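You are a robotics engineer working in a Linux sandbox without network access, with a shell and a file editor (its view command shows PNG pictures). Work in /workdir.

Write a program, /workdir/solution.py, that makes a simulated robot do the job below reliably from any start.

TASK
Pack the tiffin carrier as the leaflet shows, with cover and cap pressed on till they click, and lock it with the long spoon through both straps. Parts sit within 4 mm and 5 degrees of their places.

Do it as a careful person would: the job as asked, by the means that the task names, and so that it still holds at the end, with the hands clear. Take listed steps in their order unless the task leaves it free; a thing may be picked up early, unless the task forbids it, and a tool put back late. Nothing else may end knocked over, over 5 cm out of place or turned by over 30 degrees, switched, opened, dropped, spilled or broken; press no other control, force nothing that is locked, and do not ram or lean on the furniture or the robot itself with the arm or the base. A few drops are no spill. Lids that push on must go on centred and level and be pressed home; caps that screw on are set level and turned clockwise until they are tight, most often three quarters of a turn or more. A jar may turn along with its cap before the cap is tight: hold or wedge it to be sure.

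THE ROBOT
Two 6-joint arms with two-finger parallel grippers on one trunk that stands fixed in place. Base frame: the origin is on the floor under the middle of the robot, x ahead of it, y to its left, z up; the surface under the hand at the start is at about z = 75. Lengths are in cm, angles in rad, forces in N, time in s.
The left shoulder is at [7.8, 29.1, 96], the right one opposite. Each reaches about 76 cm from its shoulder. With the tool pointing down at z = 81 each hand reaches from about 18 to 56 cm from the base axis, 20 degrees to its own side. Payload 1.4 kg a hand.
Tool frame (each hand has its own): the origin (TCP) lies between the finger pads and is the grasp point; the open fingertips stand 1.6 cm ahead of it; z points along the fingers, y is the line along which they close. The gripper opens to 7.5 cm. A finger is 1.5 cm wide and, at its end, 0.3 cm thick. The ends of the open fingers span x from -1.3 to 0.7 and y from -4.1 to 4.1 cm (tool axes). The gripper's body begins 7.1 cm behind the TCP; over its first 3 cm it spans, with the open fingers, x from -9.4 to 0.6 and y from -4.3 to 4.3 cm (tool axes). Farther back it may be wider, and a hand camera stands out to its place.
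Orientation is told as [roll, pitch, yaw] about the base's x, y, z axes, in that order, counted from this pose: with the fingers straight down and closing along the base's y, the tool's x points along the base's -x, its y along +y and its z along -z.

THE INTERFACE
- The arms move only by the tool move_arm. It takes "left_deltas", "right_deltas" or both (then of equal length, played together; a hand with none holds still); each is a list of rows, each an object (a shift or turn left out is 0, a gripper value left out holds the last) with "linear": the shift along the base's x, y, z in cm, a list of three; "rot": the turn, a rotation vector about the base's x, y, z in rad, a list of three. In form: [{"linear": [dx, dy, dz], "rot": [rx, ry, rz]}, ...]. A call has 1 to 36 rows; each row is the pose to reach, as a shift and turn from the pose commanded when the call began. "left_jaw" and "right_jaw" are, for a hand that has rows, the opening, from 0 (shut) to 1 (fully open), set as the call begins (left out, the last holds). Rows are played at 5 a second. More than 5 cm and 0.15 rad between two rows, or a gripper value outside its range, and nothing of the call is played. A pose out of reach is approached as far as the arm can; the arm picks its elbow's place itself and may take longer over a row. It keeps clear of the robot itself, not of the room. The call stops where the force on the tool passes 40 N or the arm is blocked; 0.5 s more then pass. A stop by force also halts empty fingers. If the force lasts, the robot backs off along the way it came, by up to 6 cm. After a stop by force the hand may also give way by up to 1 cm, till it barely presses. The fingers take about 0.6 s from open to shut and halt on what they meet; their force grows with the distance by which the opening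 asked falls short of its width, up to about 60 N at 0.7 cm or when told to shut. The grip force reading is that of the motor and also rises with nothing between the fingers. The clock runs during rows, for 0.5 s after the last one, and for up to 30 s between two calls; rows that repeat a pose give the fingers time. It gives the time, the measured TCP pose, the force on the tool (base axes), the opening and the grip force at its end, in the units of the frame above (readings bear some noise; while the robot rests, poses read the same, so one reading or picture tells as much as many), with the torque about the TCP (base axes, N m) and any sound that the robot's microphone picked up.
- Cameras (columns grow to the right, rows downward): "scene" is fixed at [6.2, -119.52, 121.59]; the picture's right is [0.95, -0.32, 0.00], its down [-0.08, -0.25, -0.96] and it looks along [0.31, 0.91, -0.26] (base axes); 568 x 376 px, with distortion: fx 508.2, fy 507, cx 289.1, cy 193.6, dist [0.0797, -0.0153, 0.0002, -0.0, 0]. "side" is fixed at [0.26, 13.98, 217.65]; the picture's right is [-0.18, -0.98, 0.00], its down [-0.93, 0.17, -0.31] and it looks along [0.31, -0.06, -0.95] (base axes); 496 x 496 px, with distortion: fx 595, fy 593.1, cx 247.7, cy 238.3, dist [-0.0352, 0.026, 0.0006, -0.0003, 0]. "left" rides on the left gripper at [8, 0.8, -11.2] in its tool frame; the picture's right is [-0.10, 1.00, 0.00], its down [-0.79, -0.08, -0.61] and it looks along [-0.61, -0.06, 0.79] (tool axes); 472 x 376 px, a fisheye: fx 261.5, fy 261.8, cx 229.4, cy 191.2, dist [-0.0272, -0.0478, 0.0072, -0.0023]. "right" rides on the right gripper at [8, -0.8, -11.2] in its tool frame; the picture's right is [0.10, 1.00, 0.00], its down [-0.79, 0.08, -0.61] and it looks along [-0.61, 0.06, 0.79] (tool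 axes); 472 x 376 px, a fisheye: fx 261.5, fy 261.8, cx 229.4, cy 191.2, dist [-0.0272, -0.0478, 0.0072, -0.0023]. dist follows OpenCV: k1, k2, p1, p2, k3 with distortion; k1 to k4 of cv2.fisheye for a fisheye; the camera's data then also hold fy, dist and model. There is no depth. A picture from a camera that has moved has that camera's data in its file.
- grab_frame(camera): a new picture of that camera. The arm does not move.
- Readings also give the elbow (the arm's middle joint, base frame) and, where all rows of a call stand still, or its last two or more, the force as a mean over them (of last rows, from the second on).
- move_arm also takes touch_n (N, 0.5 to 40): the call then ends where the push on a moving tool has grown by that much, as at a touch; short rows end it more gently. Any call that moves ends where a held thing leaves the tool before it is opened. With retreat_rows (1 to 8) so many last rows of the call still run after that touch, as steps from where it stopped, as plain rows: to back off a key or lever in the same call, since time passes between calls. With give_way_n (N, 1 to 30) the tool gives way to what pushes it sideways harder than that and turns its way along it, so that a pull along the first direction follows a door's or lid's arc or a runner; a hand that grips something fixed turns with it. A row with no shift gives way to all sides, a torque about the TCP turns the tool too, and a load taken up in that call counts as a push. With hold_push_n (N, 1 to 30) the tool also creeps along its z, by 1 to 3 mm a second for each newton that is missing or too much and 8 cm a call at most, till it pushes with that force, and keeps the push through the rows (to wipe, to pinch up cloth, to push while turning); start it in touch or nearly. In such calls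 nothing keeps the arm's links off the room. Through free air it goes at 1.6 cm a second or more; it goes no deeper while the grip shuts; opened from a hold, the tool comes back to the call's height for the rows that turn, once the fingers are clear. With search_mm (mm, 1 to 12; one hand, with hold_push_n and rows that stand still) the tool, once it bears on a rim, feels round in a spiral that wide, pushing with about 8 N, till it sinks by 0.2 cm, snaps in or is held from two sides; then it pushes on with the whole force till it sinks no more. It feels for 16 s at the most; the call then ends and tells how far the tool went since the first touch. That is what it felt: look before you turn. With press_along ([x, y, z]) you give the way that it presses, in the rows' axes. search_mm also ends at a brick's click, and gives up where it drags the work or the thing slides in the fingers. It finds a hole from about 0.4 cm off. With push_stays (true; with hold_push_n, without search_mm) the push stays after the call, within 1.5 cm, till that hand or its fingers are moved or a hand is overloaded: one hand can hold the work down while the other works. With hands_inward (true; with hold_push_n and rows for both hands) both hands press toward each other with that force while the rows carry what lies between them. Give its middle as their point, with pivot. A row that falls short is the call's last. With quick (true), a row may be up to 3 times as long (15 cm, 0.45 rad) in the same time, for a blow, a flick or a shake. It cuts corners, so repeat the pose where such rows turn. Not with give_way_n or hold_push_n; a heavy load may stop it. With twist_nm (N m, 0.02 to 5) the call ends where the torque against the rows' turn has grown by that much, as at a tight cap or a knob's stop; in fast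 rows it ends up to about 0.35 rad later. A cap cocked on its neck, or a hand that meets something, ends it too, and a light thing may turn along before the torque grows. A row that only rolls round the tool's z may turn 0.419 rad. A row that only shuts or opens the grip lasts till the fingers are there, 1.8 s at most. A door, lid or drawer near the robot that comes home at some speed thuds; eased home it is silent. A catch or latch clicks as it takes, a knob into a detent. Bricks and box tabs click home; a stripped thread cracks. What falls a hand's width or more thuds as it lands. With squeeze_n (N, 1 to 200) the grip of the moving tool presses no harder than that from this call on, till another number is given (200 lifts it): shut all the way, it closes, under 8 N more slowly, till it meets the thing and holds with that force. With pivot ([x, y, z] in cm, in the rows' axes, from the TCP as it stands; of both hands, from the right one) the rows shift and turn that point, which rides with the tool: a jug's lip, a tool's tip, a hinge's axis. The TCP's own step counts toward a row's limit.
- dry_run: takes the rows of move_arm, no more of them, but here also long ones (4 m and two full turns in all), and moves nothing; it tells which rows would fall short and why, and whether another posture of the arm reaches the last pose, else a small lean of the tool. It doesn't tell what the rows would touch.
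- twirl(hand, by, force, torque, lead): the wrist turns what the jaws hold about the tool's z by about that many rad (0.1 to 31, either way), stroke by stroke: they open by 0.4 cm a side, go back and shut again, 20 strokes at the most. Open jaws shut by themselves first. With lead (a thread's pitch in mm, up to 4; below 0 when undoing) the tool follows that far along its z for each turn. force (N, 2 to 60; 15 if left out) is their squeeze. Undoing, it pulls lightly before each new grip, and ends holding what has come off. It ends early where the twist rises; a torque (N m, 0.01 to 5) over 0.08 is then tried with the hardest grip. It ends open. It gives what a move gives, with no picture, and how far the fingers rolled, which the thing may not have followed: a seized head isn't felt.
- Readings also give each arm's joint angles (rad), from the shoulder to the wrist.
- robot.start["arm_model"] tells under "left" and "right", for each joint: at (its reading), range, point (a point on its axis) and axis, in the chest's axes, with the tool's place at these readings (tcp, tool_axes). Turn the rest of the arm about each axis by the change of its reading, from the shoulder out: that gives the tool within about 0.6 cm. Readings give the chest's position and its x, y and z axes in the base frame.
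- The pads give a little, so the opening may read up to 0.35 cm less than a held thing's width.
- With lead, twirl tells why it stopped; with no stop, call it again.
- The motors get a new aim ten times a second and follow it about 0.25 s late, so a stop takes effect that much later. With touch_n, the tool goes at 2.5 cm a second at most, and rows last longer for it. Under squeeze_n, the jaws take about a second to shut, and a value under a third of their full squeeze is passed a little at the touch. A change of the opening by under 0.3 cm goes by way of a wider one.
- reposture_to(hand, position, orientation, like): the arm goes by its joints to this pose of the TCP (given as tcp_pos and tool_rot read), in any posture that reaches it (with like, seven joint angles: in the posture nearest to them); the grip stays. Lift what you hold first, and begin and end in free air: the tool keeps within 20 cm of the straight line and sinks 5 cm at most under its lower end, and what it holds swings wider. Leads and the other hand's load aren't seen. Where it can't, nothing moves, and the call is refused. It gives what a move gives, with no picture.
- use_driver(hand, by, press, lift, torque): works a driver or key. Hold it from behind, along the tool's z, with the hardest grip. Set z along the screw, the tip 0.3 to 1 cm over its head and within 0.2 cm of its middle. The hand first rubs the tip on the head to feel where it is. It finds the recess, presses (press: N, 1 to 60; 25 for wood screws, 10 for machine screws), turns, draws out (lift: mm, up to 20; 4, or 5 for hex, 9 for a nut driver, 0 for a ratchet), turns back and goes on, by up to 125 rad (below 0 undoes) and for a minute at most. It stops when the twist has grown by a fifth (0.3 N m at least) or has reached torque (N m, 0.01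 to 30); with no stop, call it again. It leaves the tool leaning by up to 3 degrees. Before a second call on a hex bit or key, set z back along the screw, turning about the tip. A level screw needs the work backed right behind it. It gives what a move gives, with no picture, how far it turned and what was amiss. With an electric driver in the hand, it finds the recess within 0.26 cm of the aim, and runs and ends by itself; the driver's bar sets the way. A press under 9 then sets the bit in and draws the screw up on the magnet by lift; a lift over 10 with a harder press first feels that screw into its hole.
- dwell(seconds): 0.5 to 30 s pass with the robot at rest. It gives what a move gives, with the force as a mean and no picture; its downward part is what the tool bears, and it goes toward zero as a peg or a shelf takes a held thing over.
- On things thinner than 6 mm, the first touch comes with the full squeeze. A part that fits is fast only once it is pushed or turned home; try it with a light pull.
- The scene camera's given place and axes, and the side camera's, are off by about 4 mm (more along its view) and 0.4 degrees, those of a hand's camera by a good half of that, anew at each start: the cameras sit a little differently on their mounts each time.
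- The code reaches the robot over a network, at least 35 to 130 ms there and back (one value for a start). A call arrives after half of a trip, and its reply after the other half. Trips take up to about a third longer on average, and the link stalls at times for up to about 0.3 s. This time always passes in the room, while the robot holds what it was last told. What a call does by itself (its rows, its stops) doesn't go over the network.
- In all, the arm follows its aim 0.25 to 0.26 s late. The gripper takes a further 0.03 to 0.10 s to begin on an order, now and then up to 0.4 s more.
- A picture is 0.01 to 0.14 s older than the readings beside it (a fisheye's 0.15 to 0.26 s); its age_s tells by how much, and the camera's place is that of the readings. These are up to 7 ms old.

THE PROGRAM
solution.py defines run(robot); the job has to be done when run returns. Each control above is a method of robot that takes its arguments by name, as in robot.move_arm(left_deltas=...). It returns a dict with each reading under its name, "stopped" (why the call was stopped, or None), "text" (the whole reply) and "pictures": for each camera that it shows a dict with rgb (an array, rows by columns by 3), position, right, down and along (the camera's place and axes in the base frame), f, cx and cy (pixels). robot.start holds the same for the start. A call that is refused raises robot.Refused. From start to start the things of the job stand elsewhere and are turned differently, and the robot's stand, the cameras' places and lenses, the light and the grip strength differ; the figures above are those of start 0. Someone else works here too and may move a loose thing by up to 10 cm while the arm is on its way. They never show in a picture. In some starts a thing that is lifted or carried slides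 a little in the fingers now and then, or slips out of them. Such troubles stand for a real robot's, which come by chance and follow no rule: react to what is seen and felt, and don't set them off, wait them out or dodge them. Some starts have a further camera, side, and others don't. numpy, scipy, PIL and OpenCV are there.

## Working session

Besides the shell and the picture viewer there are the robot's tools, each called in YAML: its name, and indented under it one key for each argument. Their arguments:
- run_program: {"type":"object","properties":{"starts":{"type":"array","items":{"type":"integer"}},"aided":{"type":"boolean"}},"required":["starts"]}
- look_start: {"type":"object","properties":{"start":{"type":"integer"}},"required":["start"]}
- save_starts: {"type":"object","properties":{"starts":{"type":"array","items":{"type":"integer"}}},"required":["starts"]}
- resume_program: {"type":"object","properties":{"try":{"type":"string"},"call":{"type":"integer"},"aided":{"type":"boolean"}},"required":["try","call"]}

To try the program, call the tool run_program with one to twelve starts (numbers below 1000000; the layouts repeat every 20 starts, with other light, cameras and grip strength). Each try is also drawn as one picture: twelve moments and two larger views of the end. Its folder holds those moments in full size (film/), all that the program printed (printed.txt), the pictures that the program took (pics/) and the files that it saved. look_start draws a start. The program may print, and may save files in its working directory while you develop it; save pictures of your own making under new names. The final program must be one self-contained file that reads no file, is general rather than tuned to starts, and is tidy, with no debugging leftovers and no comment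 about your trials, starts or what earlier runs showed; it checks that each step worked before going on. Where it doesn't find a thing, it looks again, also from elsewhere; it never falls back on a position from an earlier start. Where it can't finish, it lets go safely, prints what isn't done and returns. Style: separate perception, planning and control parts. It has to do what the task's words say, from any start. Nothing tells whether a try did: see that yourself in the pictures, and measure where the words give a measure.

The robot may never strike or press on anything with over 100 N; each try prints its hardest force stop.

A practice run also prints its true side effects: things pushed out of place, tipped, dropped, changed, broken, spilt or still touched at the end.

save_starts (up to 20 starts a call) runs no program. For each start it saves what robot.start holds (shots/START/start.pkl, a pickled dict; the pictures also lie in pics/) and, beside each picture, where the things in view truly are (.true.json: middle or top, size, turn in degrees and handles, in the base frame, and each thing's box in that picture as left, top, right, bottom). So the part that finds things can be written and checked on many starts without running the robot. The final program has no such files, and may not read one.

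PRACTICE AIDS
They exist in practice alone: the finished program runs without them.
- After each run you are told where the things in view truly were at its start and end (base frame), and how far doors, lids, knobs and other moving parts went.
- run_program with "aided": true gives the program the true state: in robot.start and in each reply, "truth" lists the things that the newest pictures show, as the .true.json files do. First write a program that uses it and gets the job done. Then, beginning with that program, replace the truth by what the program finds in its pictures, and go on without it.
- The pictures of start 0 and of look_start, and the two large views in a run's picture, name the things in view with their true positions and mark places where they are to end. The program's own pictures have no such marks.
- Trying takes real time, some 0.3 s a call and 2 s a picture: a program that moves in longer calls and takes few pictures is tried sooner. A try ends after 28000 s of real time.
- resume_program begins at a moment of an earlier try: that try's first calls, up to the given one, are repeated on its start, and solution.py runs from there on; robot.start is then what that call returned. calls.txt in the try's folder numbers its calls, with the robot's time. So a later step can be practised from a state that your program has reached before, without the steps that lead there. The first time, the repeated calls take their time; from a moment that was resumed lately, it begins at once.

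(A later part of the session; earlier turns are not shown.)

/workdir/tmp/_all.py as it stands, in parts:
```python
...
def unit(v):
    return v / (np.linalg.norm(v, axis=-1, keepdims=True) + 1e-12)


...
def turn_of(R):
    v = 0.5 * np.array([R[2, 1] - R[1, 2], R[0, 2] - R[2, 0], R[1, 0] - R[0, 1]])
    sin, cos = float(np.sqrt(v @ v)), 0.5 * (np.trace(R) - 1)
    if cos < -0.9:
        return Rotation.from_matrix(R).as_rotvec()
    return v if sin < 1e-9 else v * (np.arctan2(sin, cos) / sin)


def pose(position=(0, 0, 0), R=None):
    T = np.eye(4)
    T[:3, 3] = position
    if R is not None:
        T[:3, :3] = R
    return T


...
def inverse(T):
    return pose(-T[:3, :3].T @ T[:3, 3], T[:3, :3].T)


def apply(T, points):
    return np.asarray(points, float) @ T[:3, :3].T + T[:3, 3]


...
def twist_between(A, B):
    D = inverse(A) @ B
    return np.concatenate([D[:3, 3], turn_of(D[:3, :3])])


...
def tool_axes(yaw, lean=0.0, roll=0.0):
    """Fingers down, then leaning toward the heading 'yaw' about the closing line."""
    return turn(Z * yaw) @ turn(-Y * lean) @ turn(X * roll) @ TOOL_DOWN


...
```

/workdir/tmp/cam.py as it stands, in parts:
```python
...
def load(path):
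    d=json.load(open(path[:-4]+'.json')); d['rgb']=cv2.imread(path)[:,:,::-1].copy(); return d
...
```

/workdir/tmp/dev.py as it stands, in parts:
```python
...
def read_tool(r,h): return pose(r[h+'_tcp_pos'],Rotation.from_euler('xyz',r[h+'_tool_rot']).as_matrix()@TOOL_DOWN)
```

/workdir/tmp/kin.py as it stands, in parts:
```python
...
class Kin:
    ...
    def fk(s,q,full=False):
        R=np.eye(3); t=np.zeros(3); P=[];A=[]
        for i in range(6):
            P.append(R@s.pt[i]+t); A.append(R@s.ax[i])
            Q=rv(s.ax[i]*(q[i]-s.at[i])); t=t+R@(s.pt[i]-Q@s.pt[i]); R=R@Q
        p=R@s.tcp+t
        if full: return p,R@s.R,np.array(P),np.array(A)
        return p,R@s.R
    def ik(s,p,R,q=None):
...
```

View /workdir/tmp/005_start0.jpg

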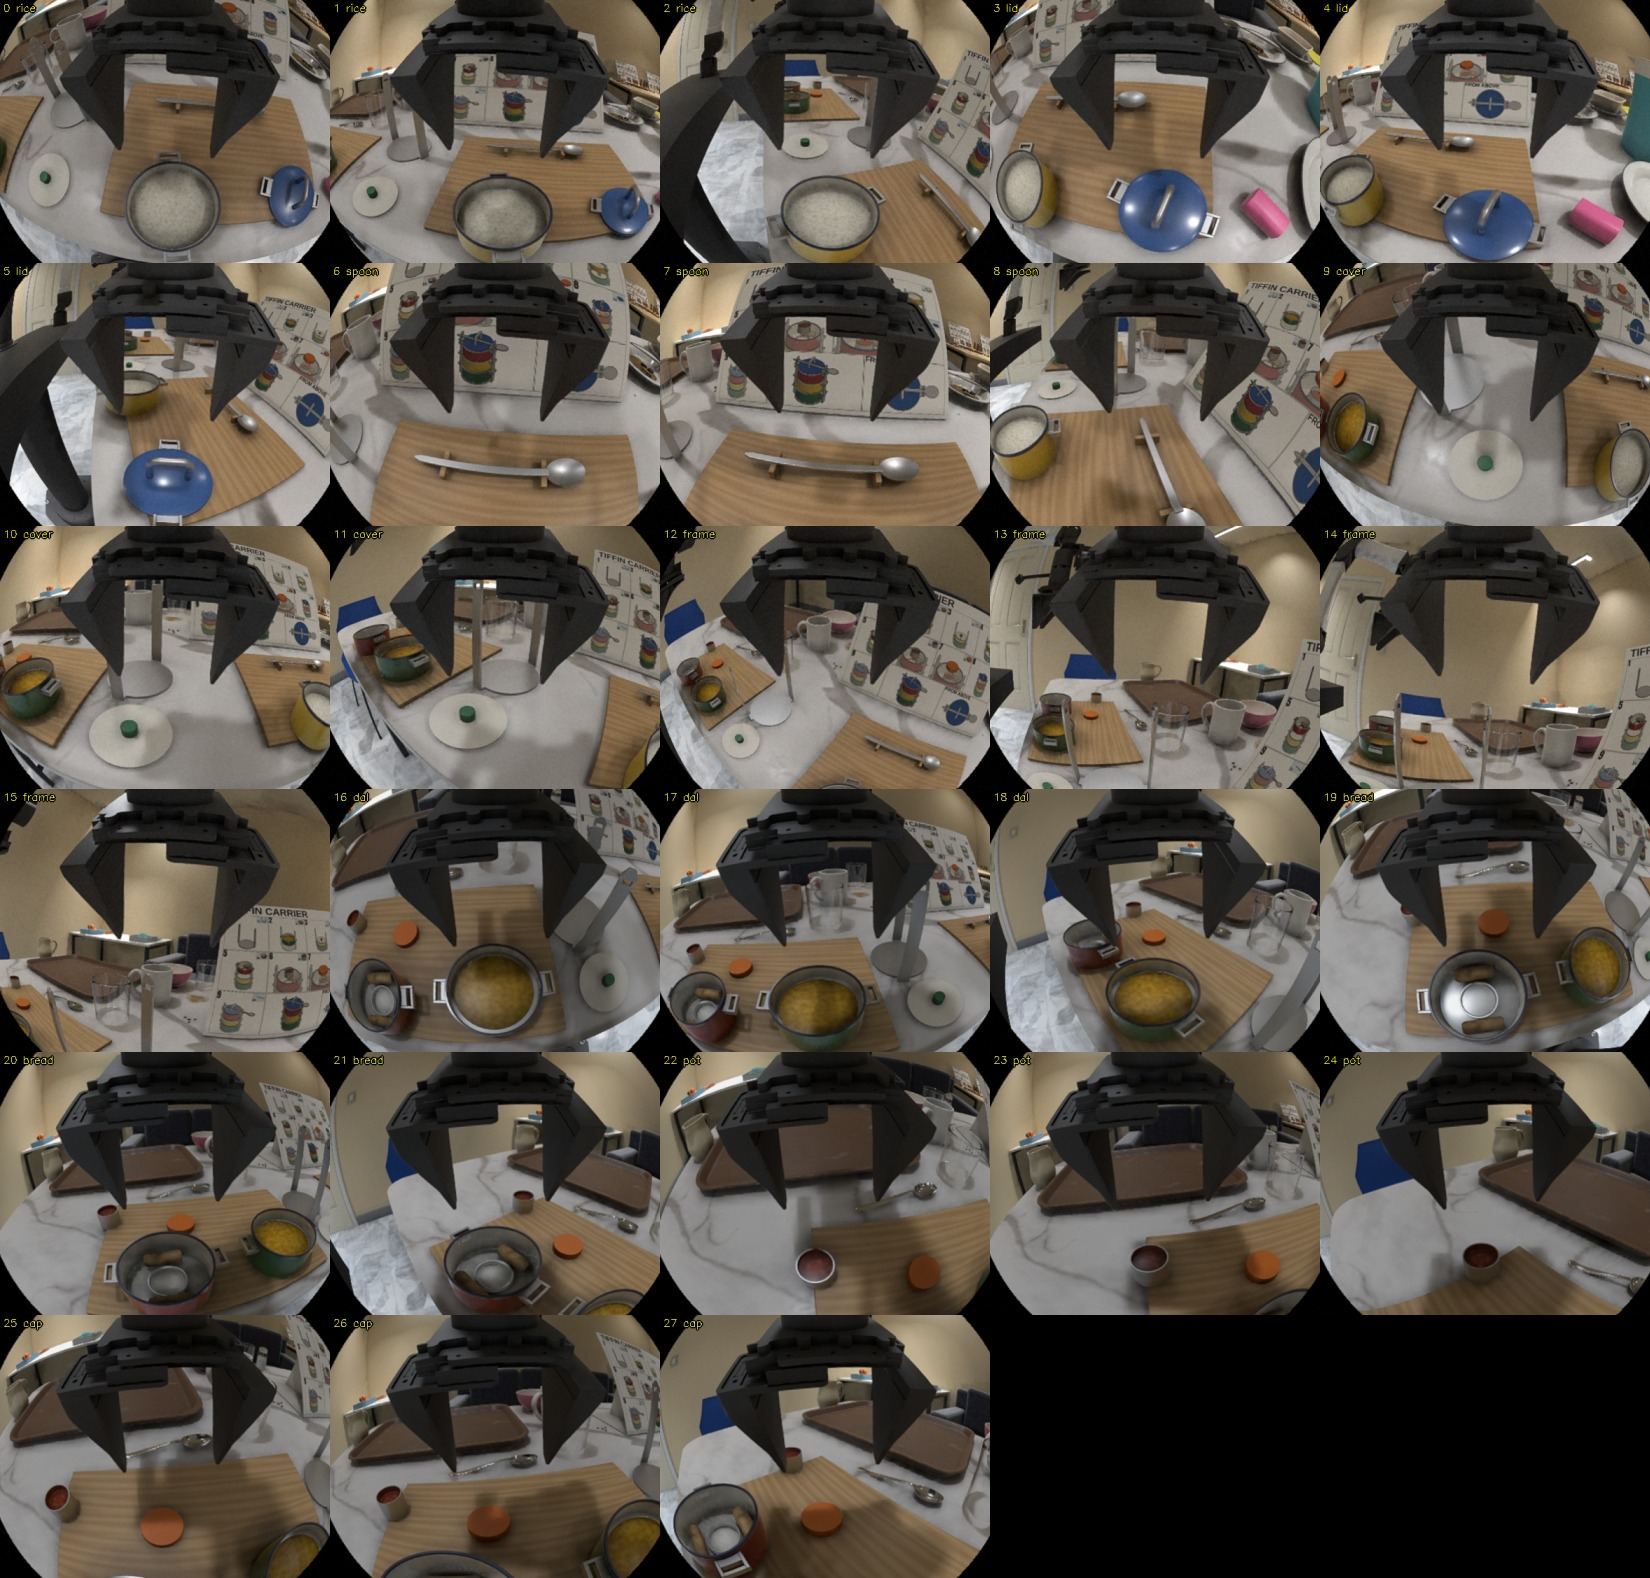

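View /workdir/tmp/008_start20.jpg

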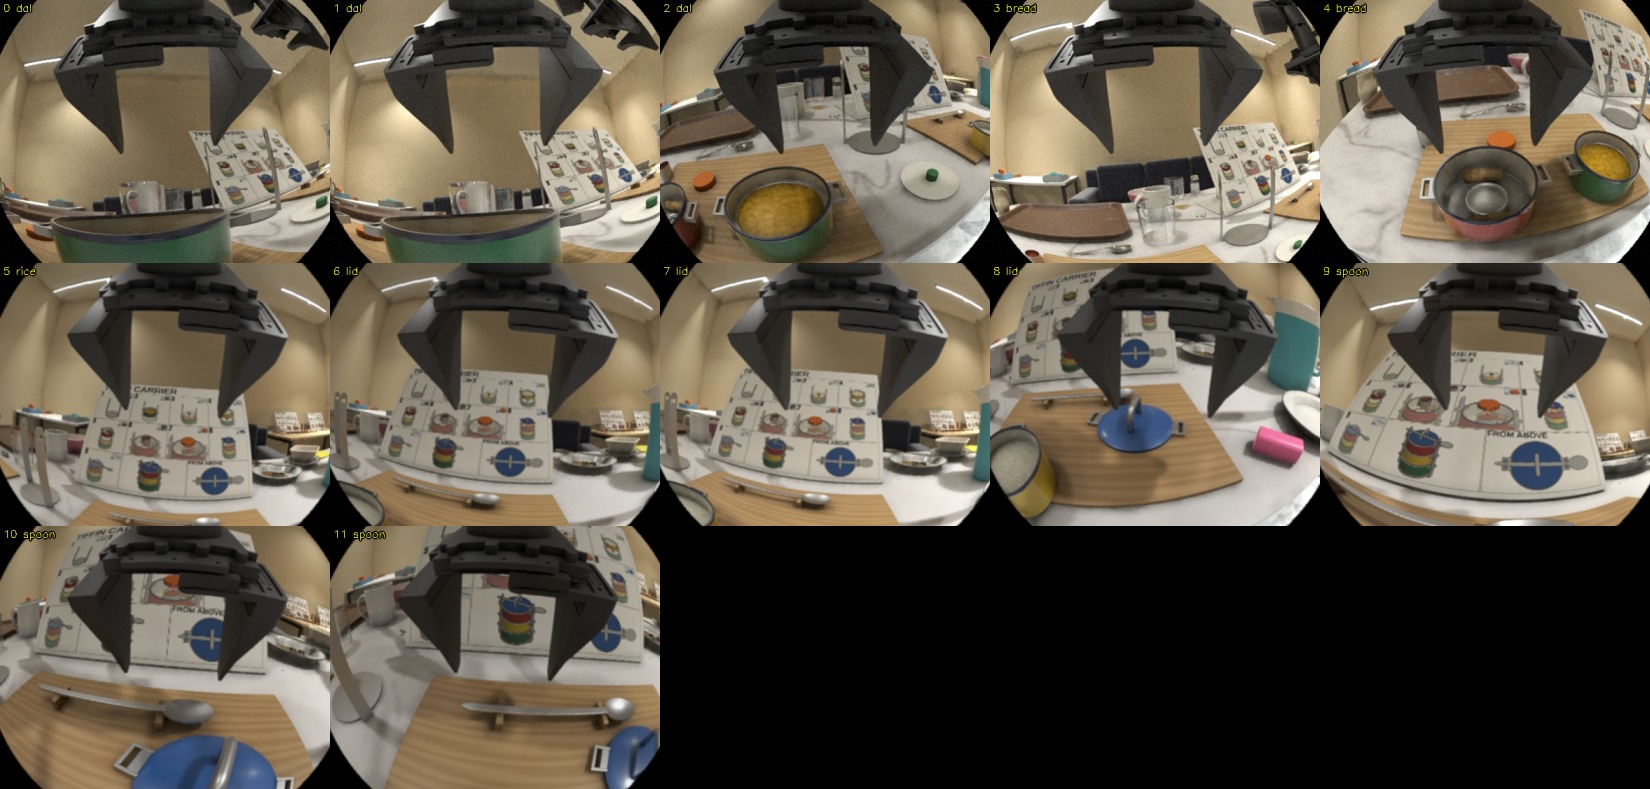

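View /workdir/tmp/006_start3.jpg

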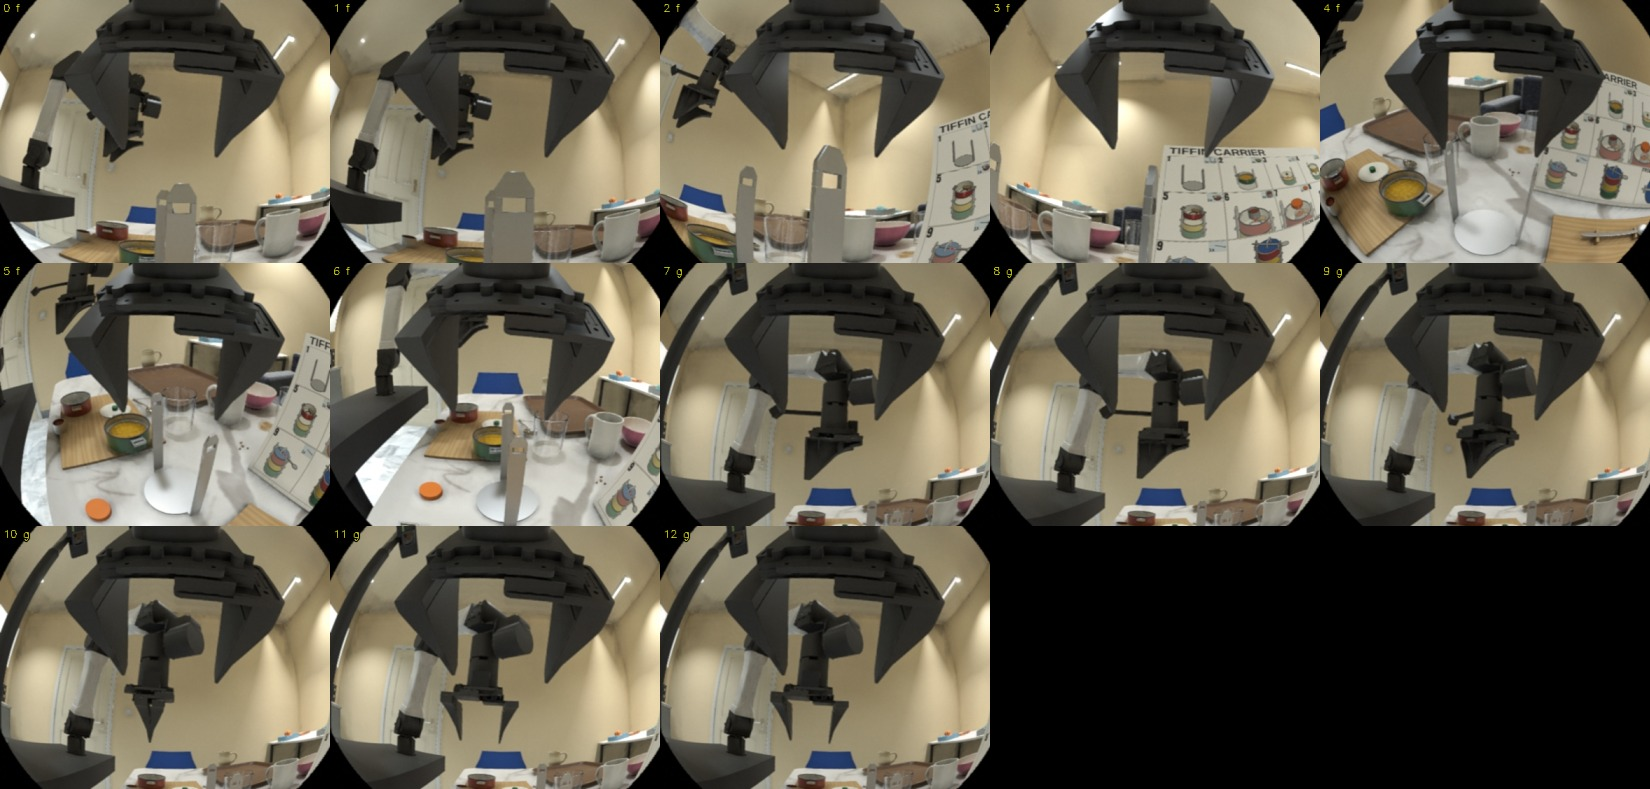

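```bash
cd /workdir/tmp; export OMP_NUM_THREADS=1; df -h /workdir | tail -1; ls ../runs/008_start20/pics | head -5; du -sh ../runs/*; cat > f1.py <<'E'
from dev import *
from kin import Kin,J
for st in (0,5,9):
  S0,log,moves=pickle.load(open(f'/workdir/runs/007_start{st}/log.pkl','rb'))
  if st==0: print(moves[0][3]['text']); print(len(moves))
  for h in ('left','right'):
    K=Kin(S0,h); L=[];T=[];Q=[]
    for m in moves:
        if m[0]!=h: continue
        r=m[3]; tool=read_tool(r,h)
        q=K.ik(tool[:3,3],tool[:3,:3],np.array(r[h+'_joint angles'])[J])[0]; qc=K.ik(m[1],m[2],q)[0]
        p,R,P,A=K.fk(q,True)
        tau=np.cross(A,p-P)@np.array(r[h+'_force'])/100+A@np.array(r[h+'_ft_torque'])
        L.append((qc-q)*1e3);T.append(tau);Q.append(q)
    L=np.array(L);T=np.array(T)
    out=[]
    for j in range(6):
        A=np.c_[L[:,j],np.ones(len(L))]; x=np.linalg.lstsq(A,T[:,j],rcond=None)[0]
        out.append('k%.1f b%.2f res%.1fmrad'%(x[0]*1e3,x[1],(T[:,j]-A@x).std()/abs(x[0])))
    print(st,h,out)
    if st==0 and h=='right':
        for a,b,c in zip(L[-26:],T[-26:],np.diff(Q,axis=0)[-26:]): print(np.round(c*1e3,1),np.round(a,1),b)
E
python f1.py
```

```text
/dev/vda        252G  1.6G   80G   2% /
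000_left.json
000_left.png
000_right.json
000_right.png
000_scene.json
1.3M	../runs/002_start1
6.6M	../runs/003_start0
7.9M	../runs/004_start0
27M	../runs/005_start0
15M	../runs/006_start3
36M	../runs/007_start0
35M	../runs/007_start5
36M	../runs/007_start9
15M	../runs/008_start20
time_s: 3.6
left_tcp_pos: [29.33, 15.87, 102.13]
left_tool_rot: [0.0, 0.007, -0.002]
left_force: [0.3, 0.4, -0.2]
left_ft_torque: [-0.01, 0.0, -0.02]
left_opening: 7.52
left_grasp_force: 0.0
left_joint angles: [0.469, 0.166, 0.0, 1.482, 1.499, 1.569, 0.468]
left_elbow: [11.69, 27.1, 121.99]
right_tcp_pos: [19.53, -44.78, 100.22]
right_tool_rot: [0.0, 0.012, -0.003]
right_force: [0.3, 0.7, -1.3]
right_ft_torque: [0.01, -0.01, -0.04]
right_opening: 7.52
right_grasp_force: 0.1
right_joint angles: [-0.684, -0.14, 0.0, 1.869, 1.422, 1.578, -0.682]
right_elbow: [4.71, -28.89, 122.12]
right joints allow a turn about the tool's z of: [2.967, -1.396]
chest position: [0.0, 0.01, 96.0]
chest axes: [[1.0, 0.0, 0.0], [0.0, 1.0, 0.0], [0.0, 0.0, 1.0]]
83
0 left ['k-5.7 b0.05 res25.5mrad', 'k-0.8 b0.05 res326.1mrad', 'k-25.0 b-0.05 res12.1mrad', 'k12.4 b-0.01 res18.9mrad', 'k-2.6 b-0.03 res30.3mrad', 'k-4.2 b0.01 res10.0mrad']
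0 right ['k-9.2 b0.03 res20.1mrad', 'k6.5 b0.05 res30.4mrad', 'k-31.2 b-0.06 res9.0mrad', 'k17.2 b0.02 res15.1mrad', 'k0.6 b-0.01 res140.7mrad', 'k-1.5 b0.00 res28.0mrad']
[  2.7 -10.9   9.8  -0.5  -1.2   0.1] [  6.3 -14.3   9.5 -10.3  -1.5   8.4] [ 0.15 -0.58 -0.62 -0.26 -0.09 -0.03]
[ 2.9 -4.1  7.8 -3.6 -1.9  0.8] [  6.4 -16.9  10.3  -9.3   1.4  10.4] [ 0.1  -0.14 -0.51 -0.36 -0.05 -0.03]
[ 3.2 -0.1 -0.6 -0.   1.   3.1] [  7.8 -12.8   6.   -9.4   1.9  11.8] [ 0.04 -0.1  -0.2  -0.11 -0.04  0.02]
[ 4.3 -0.5  0.5 -1.8  0.8  4.4] [ 8.  -8.3  0.5 -7.5  2.6 11.8] [-0.01  0.14  0.01 -0.08  0.04  0.02]
[ 6.8  0.4 -0.8 -0.4  1.1  8.3] [ 5.8 -4.7 -3.8 -7.1  3.   7.9] [ 0.24  0.01 -0.14 -0.13 -0.1  -0.02]
[ 4.3 -0.2  0.2  0.6 -1.   2. ] [ 6.  -0.5 -9.1 -7.6  5.4 10.3] [-0.   -0.09  0.11  0.17 -0.01 -0.02]
[ 4.4 -0.9  0.4 -1.6 -0.5  4.6] [  6.    4.5 -14.7  -5.8   7.5  10. ] [ 0.26  0.06  0.22  0.18 -0.11  0.06]
[-0.6 -0.1 -0.3  0.5 -0.2 -0.6] [ 2.2  0.5 -9.2 -6.5  6.2  6.3] [-0.17 -0.09  0.04  0.11  0.07  0.  ]
[-2.   0.2  0.1 -0.3 -0.  -0. ] [-0.3 -3.7 -4.2 -6.3  4.7  1.9] [-0.22 -0.01 -0.01  0.01  0.09 -0.04]
[-2.8  0.6 -1.1  0.3  0.4  1.1] [-2.1 -8.3  2.  -6.6  2.9 -3.6] [-0.27 -0.1   0.    0.07  0.09  0.02]
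[-0.6 -0.1  0.1  0.1 -0.2 -0.6] [ -6.  -12.2   6.9  -6.7   1.6  -7.5] [ 0.07  0.29  0.08 -0.12 -0.04 -0.  ]
[-4.5 -4.8  7.4 -2.9  0.6 -3.2] [ -6.1 -11.3   4.4  -3.8  -0.5  -8.8] [ 0.13 -0.39 -0.53 -0.24 -0.07  0.  ]
[-5.7 -2.6  2.5  0.8 -0.9 -5.4] [ -5.  -12.6   6.7  -4.5  -1.   -7.8] [ 0.1  -0.27 -0.63 -0.4  -0.09 -0.  ]
[-4.2 -2.9  3.   1.4  1.5 -4.2] [ -5.4 -13.5   8.5  -5.8  -4.   -8.1] [ 0.03  0.2  -0.32 -0.44 -0.01 -0.06]
[-1.5  1.4 -1.9  2.  -2.1 -1.7] [ -4.  -15.3   3.    0.   -1.9  -6.4] [ 0.2  -0.08 -0.2  -0.14 -0.1   0.04]
[-1.4  0.3 -0.4  3.3 -1.  -2. ] [ -2.6 -15.9  -4.1   4.6  -0.9  -4.4] [ 0.2   0.32  0.27  0.01 -0.06  0.04]
[ 0.3 -0.6 -2.5  5.7  1.5  1.5] [ -2.9 -15.6  -9.2   6.7  -2.5  -6. ] [ 0.21  0.25  0.36  0.18 -0.05  0.01]
[ 0.1 -3.2 -5.4  6.3 -0.3  0.6] [ -3.  -12.6 -11.4   8.2  -2.2  -6.6] [-0.09  0.07  0.11  0.05  0.04  0.05]
[-0.8 -1.4 -4.9  6.6 -0.2 -0.8] [ -2.2 -11.4 -14.1   9.6  -2.   -5.8] [-0.17 -0.06 -0.17 -0.14  0.11 -0.03]
[ 0.  -0.  -0.4  0.4  0.   0. ] [ -2.2 -11.2  -6.1   1.3  -2.   -5.8] [-0.14  0.14  0.11  0.01  0.09 -0.02]
[-1.2  0.8 -0.8  1.   0.4 -3.2] [ -1.  -11.8   2.4  -7.6  -2.4  -2.6] [-0.11  0.17  0.05 -0.08  0.05 -0.  ]
[-0.5  0.2  4.1 -6.5 -0.4  0.1] [ -0.6 -11.6   5.8  -9.   -1.9  -2.7] [ 0.13 -0.27 -0.48 -0.27 -0.07 -0.01]
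[ 1.6 -1.3  9.3 -6.7  1.6  1.2] [ -2.2 -10.    4.  -10.1  -3.6  -3.9] [ 0.27 -0.25 -0.65 -0.45 -0.13 -0.02]
[-1.1  0.6  3.5 -8.5 -0.9 -0. ] [ -1.1 -10.1   7.9  -9.5  -2.7  -3.9] [ 0.09 -0.16 -0.14 -0.01 -0.03  0.04]
[-0.   0.3  4.8 -5.1  0.  -0. ] [ -1.1 -10.   10.4 -12.2  -2.7  -3.9] [-0.16 -0.18 -0.09  0.06  0.09 -0.03]
[-0.8  0.4  8.3 -8.4 -0.3 -0.8] [ -0.3  -9.8   9.4 -11.6  -2.4  -3.1] [-0.19  0.29  0.04 -0.12  0.09 -0.03]
5 left ['k-7.8 b0.08 res15.6mrad', 'k5.6 b0.04 res43.3mrad', 'k-29.6 b0.06 res10.0mrad', 'k17.2 b0.03 res14.4mrad', 'k-2.9 b-0.03 res21.6mrad', 'k-3.8 b0.00 res8.9mrad']
5 right ['k-10.3 b-0.03 res17.0mrad', 'k4.3 b0.04 res45.9mrad', 'k-32.8 b-0.05 res6.3mrad', 'k17.0 b-0.03 res14.8mrad', 'k2.8 b0.00 res30.3mrad', 'k-0.4 b-0.01 res91.5mrad']
9 left ['k-3.7 b0.06 res40.7mrad', 'k2.6 b0.14 res70.1mrad', 'k-23.3 b0.19 res12.8mrad', 'k-5.7 b0.12 res51.4mrad', 'k2.2 b-0.01 res39.4mrad', 'k-3.2 b0.00 res16.0mrad']
9 right ['k-11.9 b-0.01 res17.6mrad', 'k7.7 b0.07 res28.6mrad', 'k-34.9 b-0.06 res7.3mrad', 'k19.2 b-0.01 res12.3mrad', 'k0.4 b0.01 res243.0mrad', 'k-2.8 b-0.01 res13.9mrad']
```

```bash
cd /workdir; cat > src/e_kinematics.py <<'E'


# ======================================================================================
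# The arm's joints: heading, three pitches, the wrist's swing and its roll.
# ======================================================================================

def about(axis, angles):
    """Turns about the x, y or z axis (0, 1, 2) for an array of angles."""
    i, j = (axis + 1) % 3, (axis + 2) % 3
    R = np.zeros(np.shape(angles) + (3, 3))
    R[..., axis, axis] = 1
    R[..., i, i] = R[..., j, j] = np.cos(angles)
    R[..., j, i] = np.sin(angles)
    R[..., i, j] = -R[..., j, i]
    return R


class Kinematics:
    AXES = (2, 1, 1, 1, 0, 2)
    LINK_MASSES = (0.0, 1.5, 1.0, 0.45, 0.4, 0.7)

    def __init__(self, start, hand):
        model, chest = start['arm_model'][hand], np.array(start['chest position'], float)
        used = [i for i, axis in enumerate(model['axis']) if np.linalg.norm(axis) > 0.5]
        points, axes = np.array(model['point'])[used] + chest, unit(np.array(model['axis'])[used])
        tool = pose(np.array(model['tcp']) + chest, Rotation.from_matrix(np.array(model['tool_axes']).T).as_matrix())
        wrist = points[5] + axes[5] * ((points[4] - points[5]) @ axes[5])
        self.base = np.array([points[0, 0], points[0, 1], points[1, 2]])
        self.links = [np.linalg.norm(points[1] - self.base) * X]
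        self.links += [np.linalg.norm(b - a) * Z for a, b in ((points[1], points[2]), (points[2], points[3]), (points[3], wrist))]
        self.links += [0 * Z, -apply(inverse(tool), wrist) * (1, 0, 1)]
        joints = self.solve(tool)
        sense = np.sign((self.chain(joints)[2] * axes).sum(1))
        spare = np.array(model['range'])[used] - np.array(model['at'])[used, None]
        self.limits = np.sort(joints[:, None] + sense[:, None] * spare, axis=1)

    def chain(self, joints):
        """The tool's pose, and the place and axis of each joint."""
        joints = np.asarray(joints, float)
        R, at = np.eye(3), self.base + np.zeros(joints.shape[:-1] + (3,))
        points, axes = [], []
        for i, axis in enumerate(self.AXES):
            R = R @ about(axis, joints[..., i])
            points.append(at)
            axes.append(R[..., axis])
            at = at + R @ self.links[i]
        tool = np.zeros(joints.shape[:-1] + (4, 4))
        tool[..., :3, :3], tool[..., :3, 3], tool[..., 3, 3] = R, at, 1
        return tool, np.stack(points, -2), np.stack(axes, -2)

    def tool(self, joints):
        return self.chain(joints)[0]

    def solve(self, tool):
        """The joints for tool poses; out of reach the elbow's angle is below zero."""
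        R = tool[..., :3, :3]
        wrist = tool[..., :3, 3] - R @ self.links[5] - self.base
        heading = np.arctan2(wrist[..., 1], wrist[..., 0])
        M = about(2, -heading) @ R
        pitch = np.arctan2(M[..., 0, 2], M[..., 2, 2]) % (2 * np.pi)
        upper, fore, short = (self.links[i][2] for i in (1, 2, 3))
        out = np.hypot(wrist[..., 0], wrist[..., 1]) - self.links[0][0] - short * np.sin(pitch)
        up = wrist[..., 2] - short * np.cos(pitch)
        cos = (out ** 2 + up ** 2 - upper ** 2 - fore ** 2) / (2 * upper * fore)
        elbow = np.where(cos > 1, 1 - cos, np.arccos(np.clip(cos, -1, 1)))
        shoulder = np.arctan2(out, up) - np.arctan2(fore * np.sin(elbow), upper + fore * np.cos(elbow))
        return np.stack([heading, shoulder, elbow, pitch - shoulder - elbow,
                         -np.arcsin(np.clip(M[..., 1, 2], -1, 1)), np.arctan2(M[..., 1, 0], M[..., 1, 1])], -1)

    def room(self, joints):
        """How far the nearest joint is from its limit; a nearly straight elbow counts as one."""
        spare = np.minimum(joints - self.limits[:, 0], self.limits[:, 1] - joints).min(-1)
        return np.minimum(spare, 0.6 * (joints[..., 2] - 0.25))

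    def jacobian(self, joints):
        """The tool's twist for each joint."""
        tool, points, axes = self.chain(joints)
        R = tool[:3, :3]
        return np.vstack([(np.cross(axes, tool[:3, 3] - points) @ R).T, (axes @ R).T])

    def weight_torques(self, joints, load):
        """Roughly what the links and a load (kg) at the tool put on each joint, in N m."""
        tool, points, axes = self.chain(joints)
        centres = np.vstack([(points[:5] + points[1:]) / 2, apply(tool, (-4.2, 0, -9.5)), tool[:3, 3]])
        masses = np.append(self.LINK_MASSES, load)
        return np.array([-0.0981 * axes[j] @ np.cross(masses[j:] @ (centres[j:] - points[j]), Z) for j in range(6)])
E
cat > tmp/k1.py <<'E'
from dev import *
for s in (0,7):
  S=pickle.load(open(f'/workdir/shots/{s}/start.pkl','rb'))
  for h in ('left','right'):
    K=Kinematics(S,h); T=read_tool(S,h); q=K.solve(T)
    print(h,K.base,K.links,q,S[h+'_joint angles'],twist_between(T,K.tool(q)),K.weight_torques(q,0)); print(K.limits.T)
S0,log,moves=pickle.load(open(f'/workdir/runs/007_start0/log.pkl','rb'))
K=Kinematics(S0,'right')
D=np.array([K.solve(read_tool(m[3],'right'))-np.array(m[3]['right_joint angles'])[[0,1,3,4,5,6]]*[1,1,1,1,-1,1] for m in moves if m[0]=='right'])
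print(D.mean(0),D.std(0)*1e3)
E
cd tmp; OMP_NUM_THREADS=1 python k1.py
```

```text
left [ 6.   30.01 96.  ] [array([2., 0., 0.]), array([ 0. ,  0. , 26.4]), array([ 0.  ,  0.  , 25.22]), array([0. , 0. , 7.4]), array([0., 0., 0.]), array([ 4.39,  0.  , 16.63])] [-0.47  0.17  1.24  1.74  0.   -0.47] [0.469, 0.166, 0.0, 1.482, 1.499, 1.569, 0.468] [-0. -0. -0.  0. -0. -0.] [ 0.    6.4   4.98 -0.02 -0.01  0.  ]
[[-3.02 -1.54 -0.21 -1.3  -1.54 -2.06]
 [ 2.58  2.06  2.81  1.78  1.54  2.06]]
right [  6.   -29.99  96.  ] [array([2., 0., 0.]), array([ 0. ,  0. , 26.4]), array([ 0.  ,  0.  , 25.22]), array([0. , 0. , 7.4]), array([0., 0., 0.]), array([ 4.4 ,  0.  , 16.63])] [0.78 0.33 1.09 1.71 0.01 0.78] [0.782, 0.333, 0.0, 1.332, 1.473, 1.578, 0.777] [ 0.  0.  0. -0. -0.  0.] [ 0.    7.81  5.01 -0.01  0.01  0.  ]
[[-2.58 -1.54 -0.21 -1.3  -1.54 -2.06]
 [ 3.02  2.06  2.81  1.78  1.54  2.06]]
left [ 6.   30.02 96.01] [array([2., 0., 0.]), array([ 0. ,  0. , 26.4]), array([ 0.  ,  0.  , 25.22]), array([0.  , 0.  , 7.39]), array([0., 0., 0.]), array([ 4.4 , -0.  , 16.64])] [-0.79  0.33  1.18  1.63 -0.01 -0.78] [0.787, 0.332, 0.0, 1.415, 1.395, 1.578, 0.782] [-0. -0. -0.  0. -0.  0.] [ 0.    7.84  5.05 -0.01 -0.01 -0.  ]
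[[-3.02 -1.54 -0.21 -1.3  -1.54 -2.06]
 [ 2.58  2.06  2.81  1.78  1.54  2.06]]
right [  6.   -29.98  96.01] [array([2., 0., 0.]), array([ 0. ,  0. , 26.4]), array([ 0.  ,  0.  , 25.22]), array([0.  , 0.  , 7.41]), array([0., 0., 0.]), array([ 4.4 ,  0.  , 16.63])] [ 0.45  0.12  1.45  1.57 -0.01  0.45] [0.45, 0.117, 0.0, 1.682, 1.335, 1.564, 0.45] [-0. -0.  0.  0.  0.  0.] [ 0.    6.05  5.07 -0.    0.01 -0.  ]
[[-2.58 -1.54 -0.21 -1.3  -1.54 -2.06]
 [ 3.02  2.06  2.81  1.78  1.54  2.06]]
[-0.   -0.   -0.24  0.24  1.32 -0.  ] [  0.7    0.99   1.17   1.22 414.59   1.06]
```

```bash
cd /workdir; cat > solution.py <<'E'
import sys; sys.path.insert(0,'/workdir/tmp')
from dev import *
def run(robot):
    h='right'; K=Kinematics(robot.start,h); cmd=read_tool(robot.start,h); log=[]
    def send(Ts,tag,**kw):
        nonlocal cmd
        rows=[{'linear':(T[:3,3]-cmd[:3,3]).tolist(),'rot':turn_of(T[:3,:3]@cmd[:3,:3].T).tolist()} for T in Ts]
        r=robot.move_arm(**{h+'_deltas':rows},**kw); cmd=Ts[-1]
        log.append((tag,K.solve(cmd),K.solve(read_tool(r,h)),r)); return r
    def to(q,tag,n=None,hold=0):
        q0=K.solve(cmd); n=n or int(np.abs(q-q0).max()/0.06)+2
        return send([K.tool(q0+(q-q0)*k/n) for k in list(range(1,n+1))+[n]*hold],tag)
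    q=K.solve(pose((38,-8,96),tool_axes(1.2,0.4)))
    to(q,'go')
    for i in range(3): to(q,'wait',1)
    sg=np.array([1,1,-1,1,1,1.])
    for s in (1,-1):
        for i in range(20):
            q=q+s*sg*0.002; to(q,'stair2',1)
    rng=np.random.default_rng(1)
    for i in range(12):
        q=q+(1 if i%2 else -1)*sg*rng.uniform(0.025,0.06,6); to(q,'jump1',1); to(q,'wait',1)
    for i in range(12):
        q=q+(1 if i%2 else -1)*sg*rng.uniform(0.025,0.06,6); to(q,'ramp5',5); to(q,'wait',1)
    for i in range(6):
        A=np.linspace(1,0,13)[:-1]*0.022*np.where(np.arange(12)%2,1,-1)
        q=q+rng.uniform(-0.02,0.02,6)
        send([K.tool(q+a*sg) for a in np.repeat(A,2)]+[K.tool(q)],'dither')
    print(robot.dry_run(right_deltas=[{'linear':[0,0,1]}])['text'])
    print(robot.dry_run(right_deltas=[{'linear':[40,0,1]}])['text'])
    r=log[-1][3]
    r=robot.reposture_to(hand=h,position=r[h+'_tcp_pos'],orientation=r[h+'_tool_rot'],like=r[h+'_joint angles']); print(log[-1][3]['text']);print(r['text'])
    cmd=read_tool(log[-1][3],h); q=K.solve(cmd)
    for i in range(8):
        q=q+(1 if i%2 else -1)*sg*rng.uniform(0.025,0.06,6); to(q,'after',5)
    pickle.dump(log,open('log.pkl','wb'))
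E
```

```text
(no output)
```

run_program:
  starts: [0,5]

```text
start 0: the program ran to its end; ended at 130 s after 109 calls; force stops 0; side effects: none; picture: runs/009_start0/film.png
truly, at the start (base frame, cm): carrier frame middle [47.6, 3.5, 82.6], turned -116.0 degrees; dal tin middle [33.0, 21.8, 77.8], turned -93.0 degrees; rice tin middle [32.0, -16.4, 77.8], turned -171.0 degrees; bread tin middle [32.5, 36.7, 77.8], turned 92.0 degrees; pickle pot middle [45.6, 44.7, 77.1], turned 26.0 degrees; carrier lid middle [33.6, -33.9, 77.8], turned 73.0 degrees; locking spoon middle [48.0, -21.5, 76.9], turned -90.0 degrees; dal cover middle [33.1, 2.6, 75.7], turned 23.0 degrees; pot cap middle [42.5, 33.5, 76.3], turned -20.0 degrees; first tiffin board middle [39.2, 29.5, 75.4], turned -93.0 degrees; second tiffin board middle [42.0, -23.5, 76.0], turned -90.0 degrees; tumbler middle [58.0, 19.5, 79.6], turned -90.0 degrees; teaspoon middle [54.5, 33.0, 75.7], turned -84.0 degrees
truly, at the end (base frame, cm): carrier frame middle [47.6, 3.5, 82.6], turned -116.0 degrees; dal tin middle [33.0, 21.8, 77.8], turned -93.0 degrees; rice tin middle [32.0, -16.4, 77.8], turned -171.0 degrees; bread tin middle [32.5, 36.7, 77.8], turned 92.0 degrees; pickle pot middle [45.6, 44.7, 77.1], turned 26.0 degrees; carrier lid middle [33.6, -33.9, 77.8], turned 73.0 degrees; locking spoon middle [48.0, -21.5, 76.9], turned -90.0 degrees; dal cover middle [33.1, 2.6, 75.7], turned 23.0 degrees; pot cap middle [42.5, 33.5, 76.3], turned -20.0 degrees; second tiffin board middle [42.0, -23.5, 76.0], turned -90.0 degrees; first tiffin board middle [39.2, 29.5, 75.4], turned -93.0 degrees; leaflet middle [69.7, -20.2, 88.3], turned -90.0 degrees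; tumbler middle [58.0, 19.5, 79.6], turned -90.0 degrees; teaspoon middle [54.5, 33.0, 75.7], turned -84.0 degrees; toothpick holder middle [32.9, -46.1, 76.4], turned -46.0 degrees
every row is in reach
right hand would fall short: row 1 (row 1: the arm can't take that pose from this posture; short by 26.1 cm and 0.0 rad; no clear posture reaches the last pose from here)
time_s: 116.8
left_tcp_pos: [29.33, 15.87, 102.13]
left_tool_rot: [0.0, 0.007, -0.002]
left_force: [0.3, 0.1, -0.4]
left_ft_torque: [-0.01, -0.01, -0.01]
left_opening: 7.52
left_grasp_force: 0.1
left_joint angles: [0.469, 0.166, 0.0, 1.482, 1.499, 1.569, 0.468]
left_elbow: [11.69, 27.1, 121.99]
right_tcp_pos: [39.33, -8.5, 99.66]
right_tool_rot: [-0.1, -0.452, 1.243]
right_force: [-0.1, 0.7, 0.2]
right_ft_torque: [0.01, 0.0, 0.01]
right_opening: 7.52
right_grasp_force: 0.1
right_joint angles: [0.553, 0.225, 0.0, 1.527, 0.97, 1.37, -0.625]
right_elbow: [12.7, -25.92, 121.69]
right joints allow a turn about the tool's z of: [2.793, -1.396]
chest position: [0.0, 0.01, 96.0]
chest axes: [[1.0, 0.0, 0.0], [0.0, 1.0, 0.0], [0.0, 0.0, 1.0]]
time_s: 117.7
left_tcp_pos: [29.33, 15.86, 102.13]
left_tool_rot: [0.0, 0.007, -0.002]
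left_force: [0.5, -0.8, -0.2]
left_ft_torque: [-0.02, 0.03, -0.02]
left_opening: 7.52
left_grasp_force: 0.0
left_joint angles: [0.469, 0.166, 0.0, 1.482, 1.499, 1.569, 0.468]
left_elbow: [11.69, 27.1, 121.99]
right_tcp_pos: [39.34, -8.51, 99.66]
right_tool_rot: [-0.102, -0.452, 1.243]
right_force: [-0.3, 1.2, 0.9]
right_ft_torque: [-0.04, 0.0, 0.0]
right_opening: 7.52
right_grasp_force: 0.1
right_joint angles: [0.553, 0.225, 0.0, 1.527, 0.97, 1.37, -0.625]
right_elbow: [12.7, -25.92, 121.69]
chest position: [0.0, 0.01, 96.0]
chest axes: [[1.0, 0.0, 0.0], [0.0, 1.0, 0.0], [0.0, 0.0, 1.0]]

start 5: the program ran to its end; ended at 132 s after 109 calls; force stops 0; side effects: none; picture: runs/009_start5/film.png
truly, at the start (base frame, cm): carrier frame middle [57.1, 0.2, 82.6], turned -109.0 degrees; dal tin middle [38.6, 18.1, 77.8], turned -92.0 degrees; rice tin middle [39.7, -0.6, 77.0], turned 18.0 degrees; bread tin middle [35.7, 35.9, 77.8], turned -46.0 degrees; pickle pot middle [49.2, 43.0, 76.8], turned -172.0 degrees; carrier lid middle [42.2, -38.0, 77.8], turned 33.0 degrees; locking spoon middle [55.5, -24.8, 76.9], turned -81.0 degrees; dal cover middle [50.8, 17.2, 76.5], turned -92.0 degrees; pot cap middle [58.3, 45.8, 75.5], turned -107.0 degrees; first tiffin board middle [44.5, 25.9, 75.4], turned -92.0 degrees; second tiffin board middle [49.8, -27.7, 76.0], turned -81.0 degrees; teaspoon middle [59.5, 28.0, 75.7], turned -84.0 degrees; tumbler middle [63.0, 14.5, 79.6], turned -90.0 degrees
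truly, at the end (base frame, cm): carrier frame middle [57.1, 0.2, 82.6], turned -109.0 degrees; dal tin middle [38.6, 18.1, 77.8], turned -92.0 degrees; rice tin middle [39.7, -0.6, 77.0], turned 18.0 degrees; bread tin middle [35.7, 35.9, 77.8], turned -46.0 degrees; pickle pot middle [49.2, 43.0, 76.8], turned -172.0 degrees; carrier lid middle [42.2, -38.0, 77.8], turned 33.0 degrees; locking spoon middle [55.5, -24.8, 76.9], turned -81.0 degrees; dal cover middle [50.8, 17.2, 76.5], turned -92.0 degrees; pot cap middle [58.3, 45.8, 75.5], turned -107.0 degrees; first tiffin board middle [44.5, 25.9, 75.4], turned -92.0 degrees; second tiffin board middle [49.8, -27.7, 76.0], turned -81.0 degrees; teaspoon middle [59.5, 28.0, 75.7], turned -84.0 degrees; tumbler middle [63.0, 14.5, 79.6], turned -90.0 degrees; leaflet middle [76.0, -26.5, 88.3], turned -90.0 degrees
every row is in reach
right hand would fall short: row 1 (row 1: the arm can't take that pose from this posture; short by 26.1 cm and 0.0 rad; no clear posture reaches the last pose from here)
time_s: 118.3
left_tcp_pos: [29.22, 16.13, 98.42]
left_tool_rot: [-0.009, 0.0, -0.002]
left_force: [-0.2, -0.8, -1.8]
left_ft_torque: [-0.02, 0.0, -0.01]
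left_opening: 7.49
left_grasp_force: 0.1
left_joint angles: [0.461, 0.136, 0.0, 1.662, 1.339, 1.564, 0.461]
left_elbow: [11.01, 27.5, 122.2]
right_tcp_pos: [39.28, -8.44, 99.81]
right_tool_rot: [-0.101, -0.456, 1.243]
right_force: [-0.1, 0.3, -0.2]
right_ft_torque: [-0.02, -0.01, -0.03]
right_opening: 7.49
right_grasp_force: 0.1
right_joint angles: [0.553, 0.222, 0.0, 1.527, 0.97, 1.368, -0.623]
right_elbow: [12.6, -25.9, 121.8]
right joints allow a turn about the tool's z of: [2.793, -1.396]
chest position: [0.0, 0.01, 96.01]
chest axes: [[1.0, 0.0, 0.0], [0.0, 1.0, 0.0], [0.0, 0.0, 1.0]]
time_s: 119.2
left_tcp_pos: [29.22, 16.13, 98.42]
left_tool_rot: [-0.009, 0.0, -0.002]
left_force: [-0.5, 0.1, -0.4]
left_ft_torque: [0.02, 0.01, -0.02]
left_opening: 7.49
left_grasp_force: 0.0
left_joint angles: [0.461, 0.136, 0.0, 1.662, 1.339, 1.564, 0.461]
left_elbow: [11.01, 27.5, 122.2]
right_tcp_pos: [39.27, -8.42, 99.81]
right_tool_rot: [-0.101, -0.456, 1.243]
right_force: [-0.1, 1.0, -0.6]
right_ft_torque: [0.02, 0.01, 0.0]
right_opening: 7.49
right_grasp_force: 0.0
right_joint angles: [0.553, 0.222, 0.0, 1.527, 0.97, 1.368, -0.621]
right_elbow: [12.6, -25.9, 121.8]
chest position: [0.0, 0.01, 96.01]
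chest axes: [[1.0, 0.0, 0.0], [0.0, 1.0, 0.0], [0.0, 0.0, 1.0]]
```

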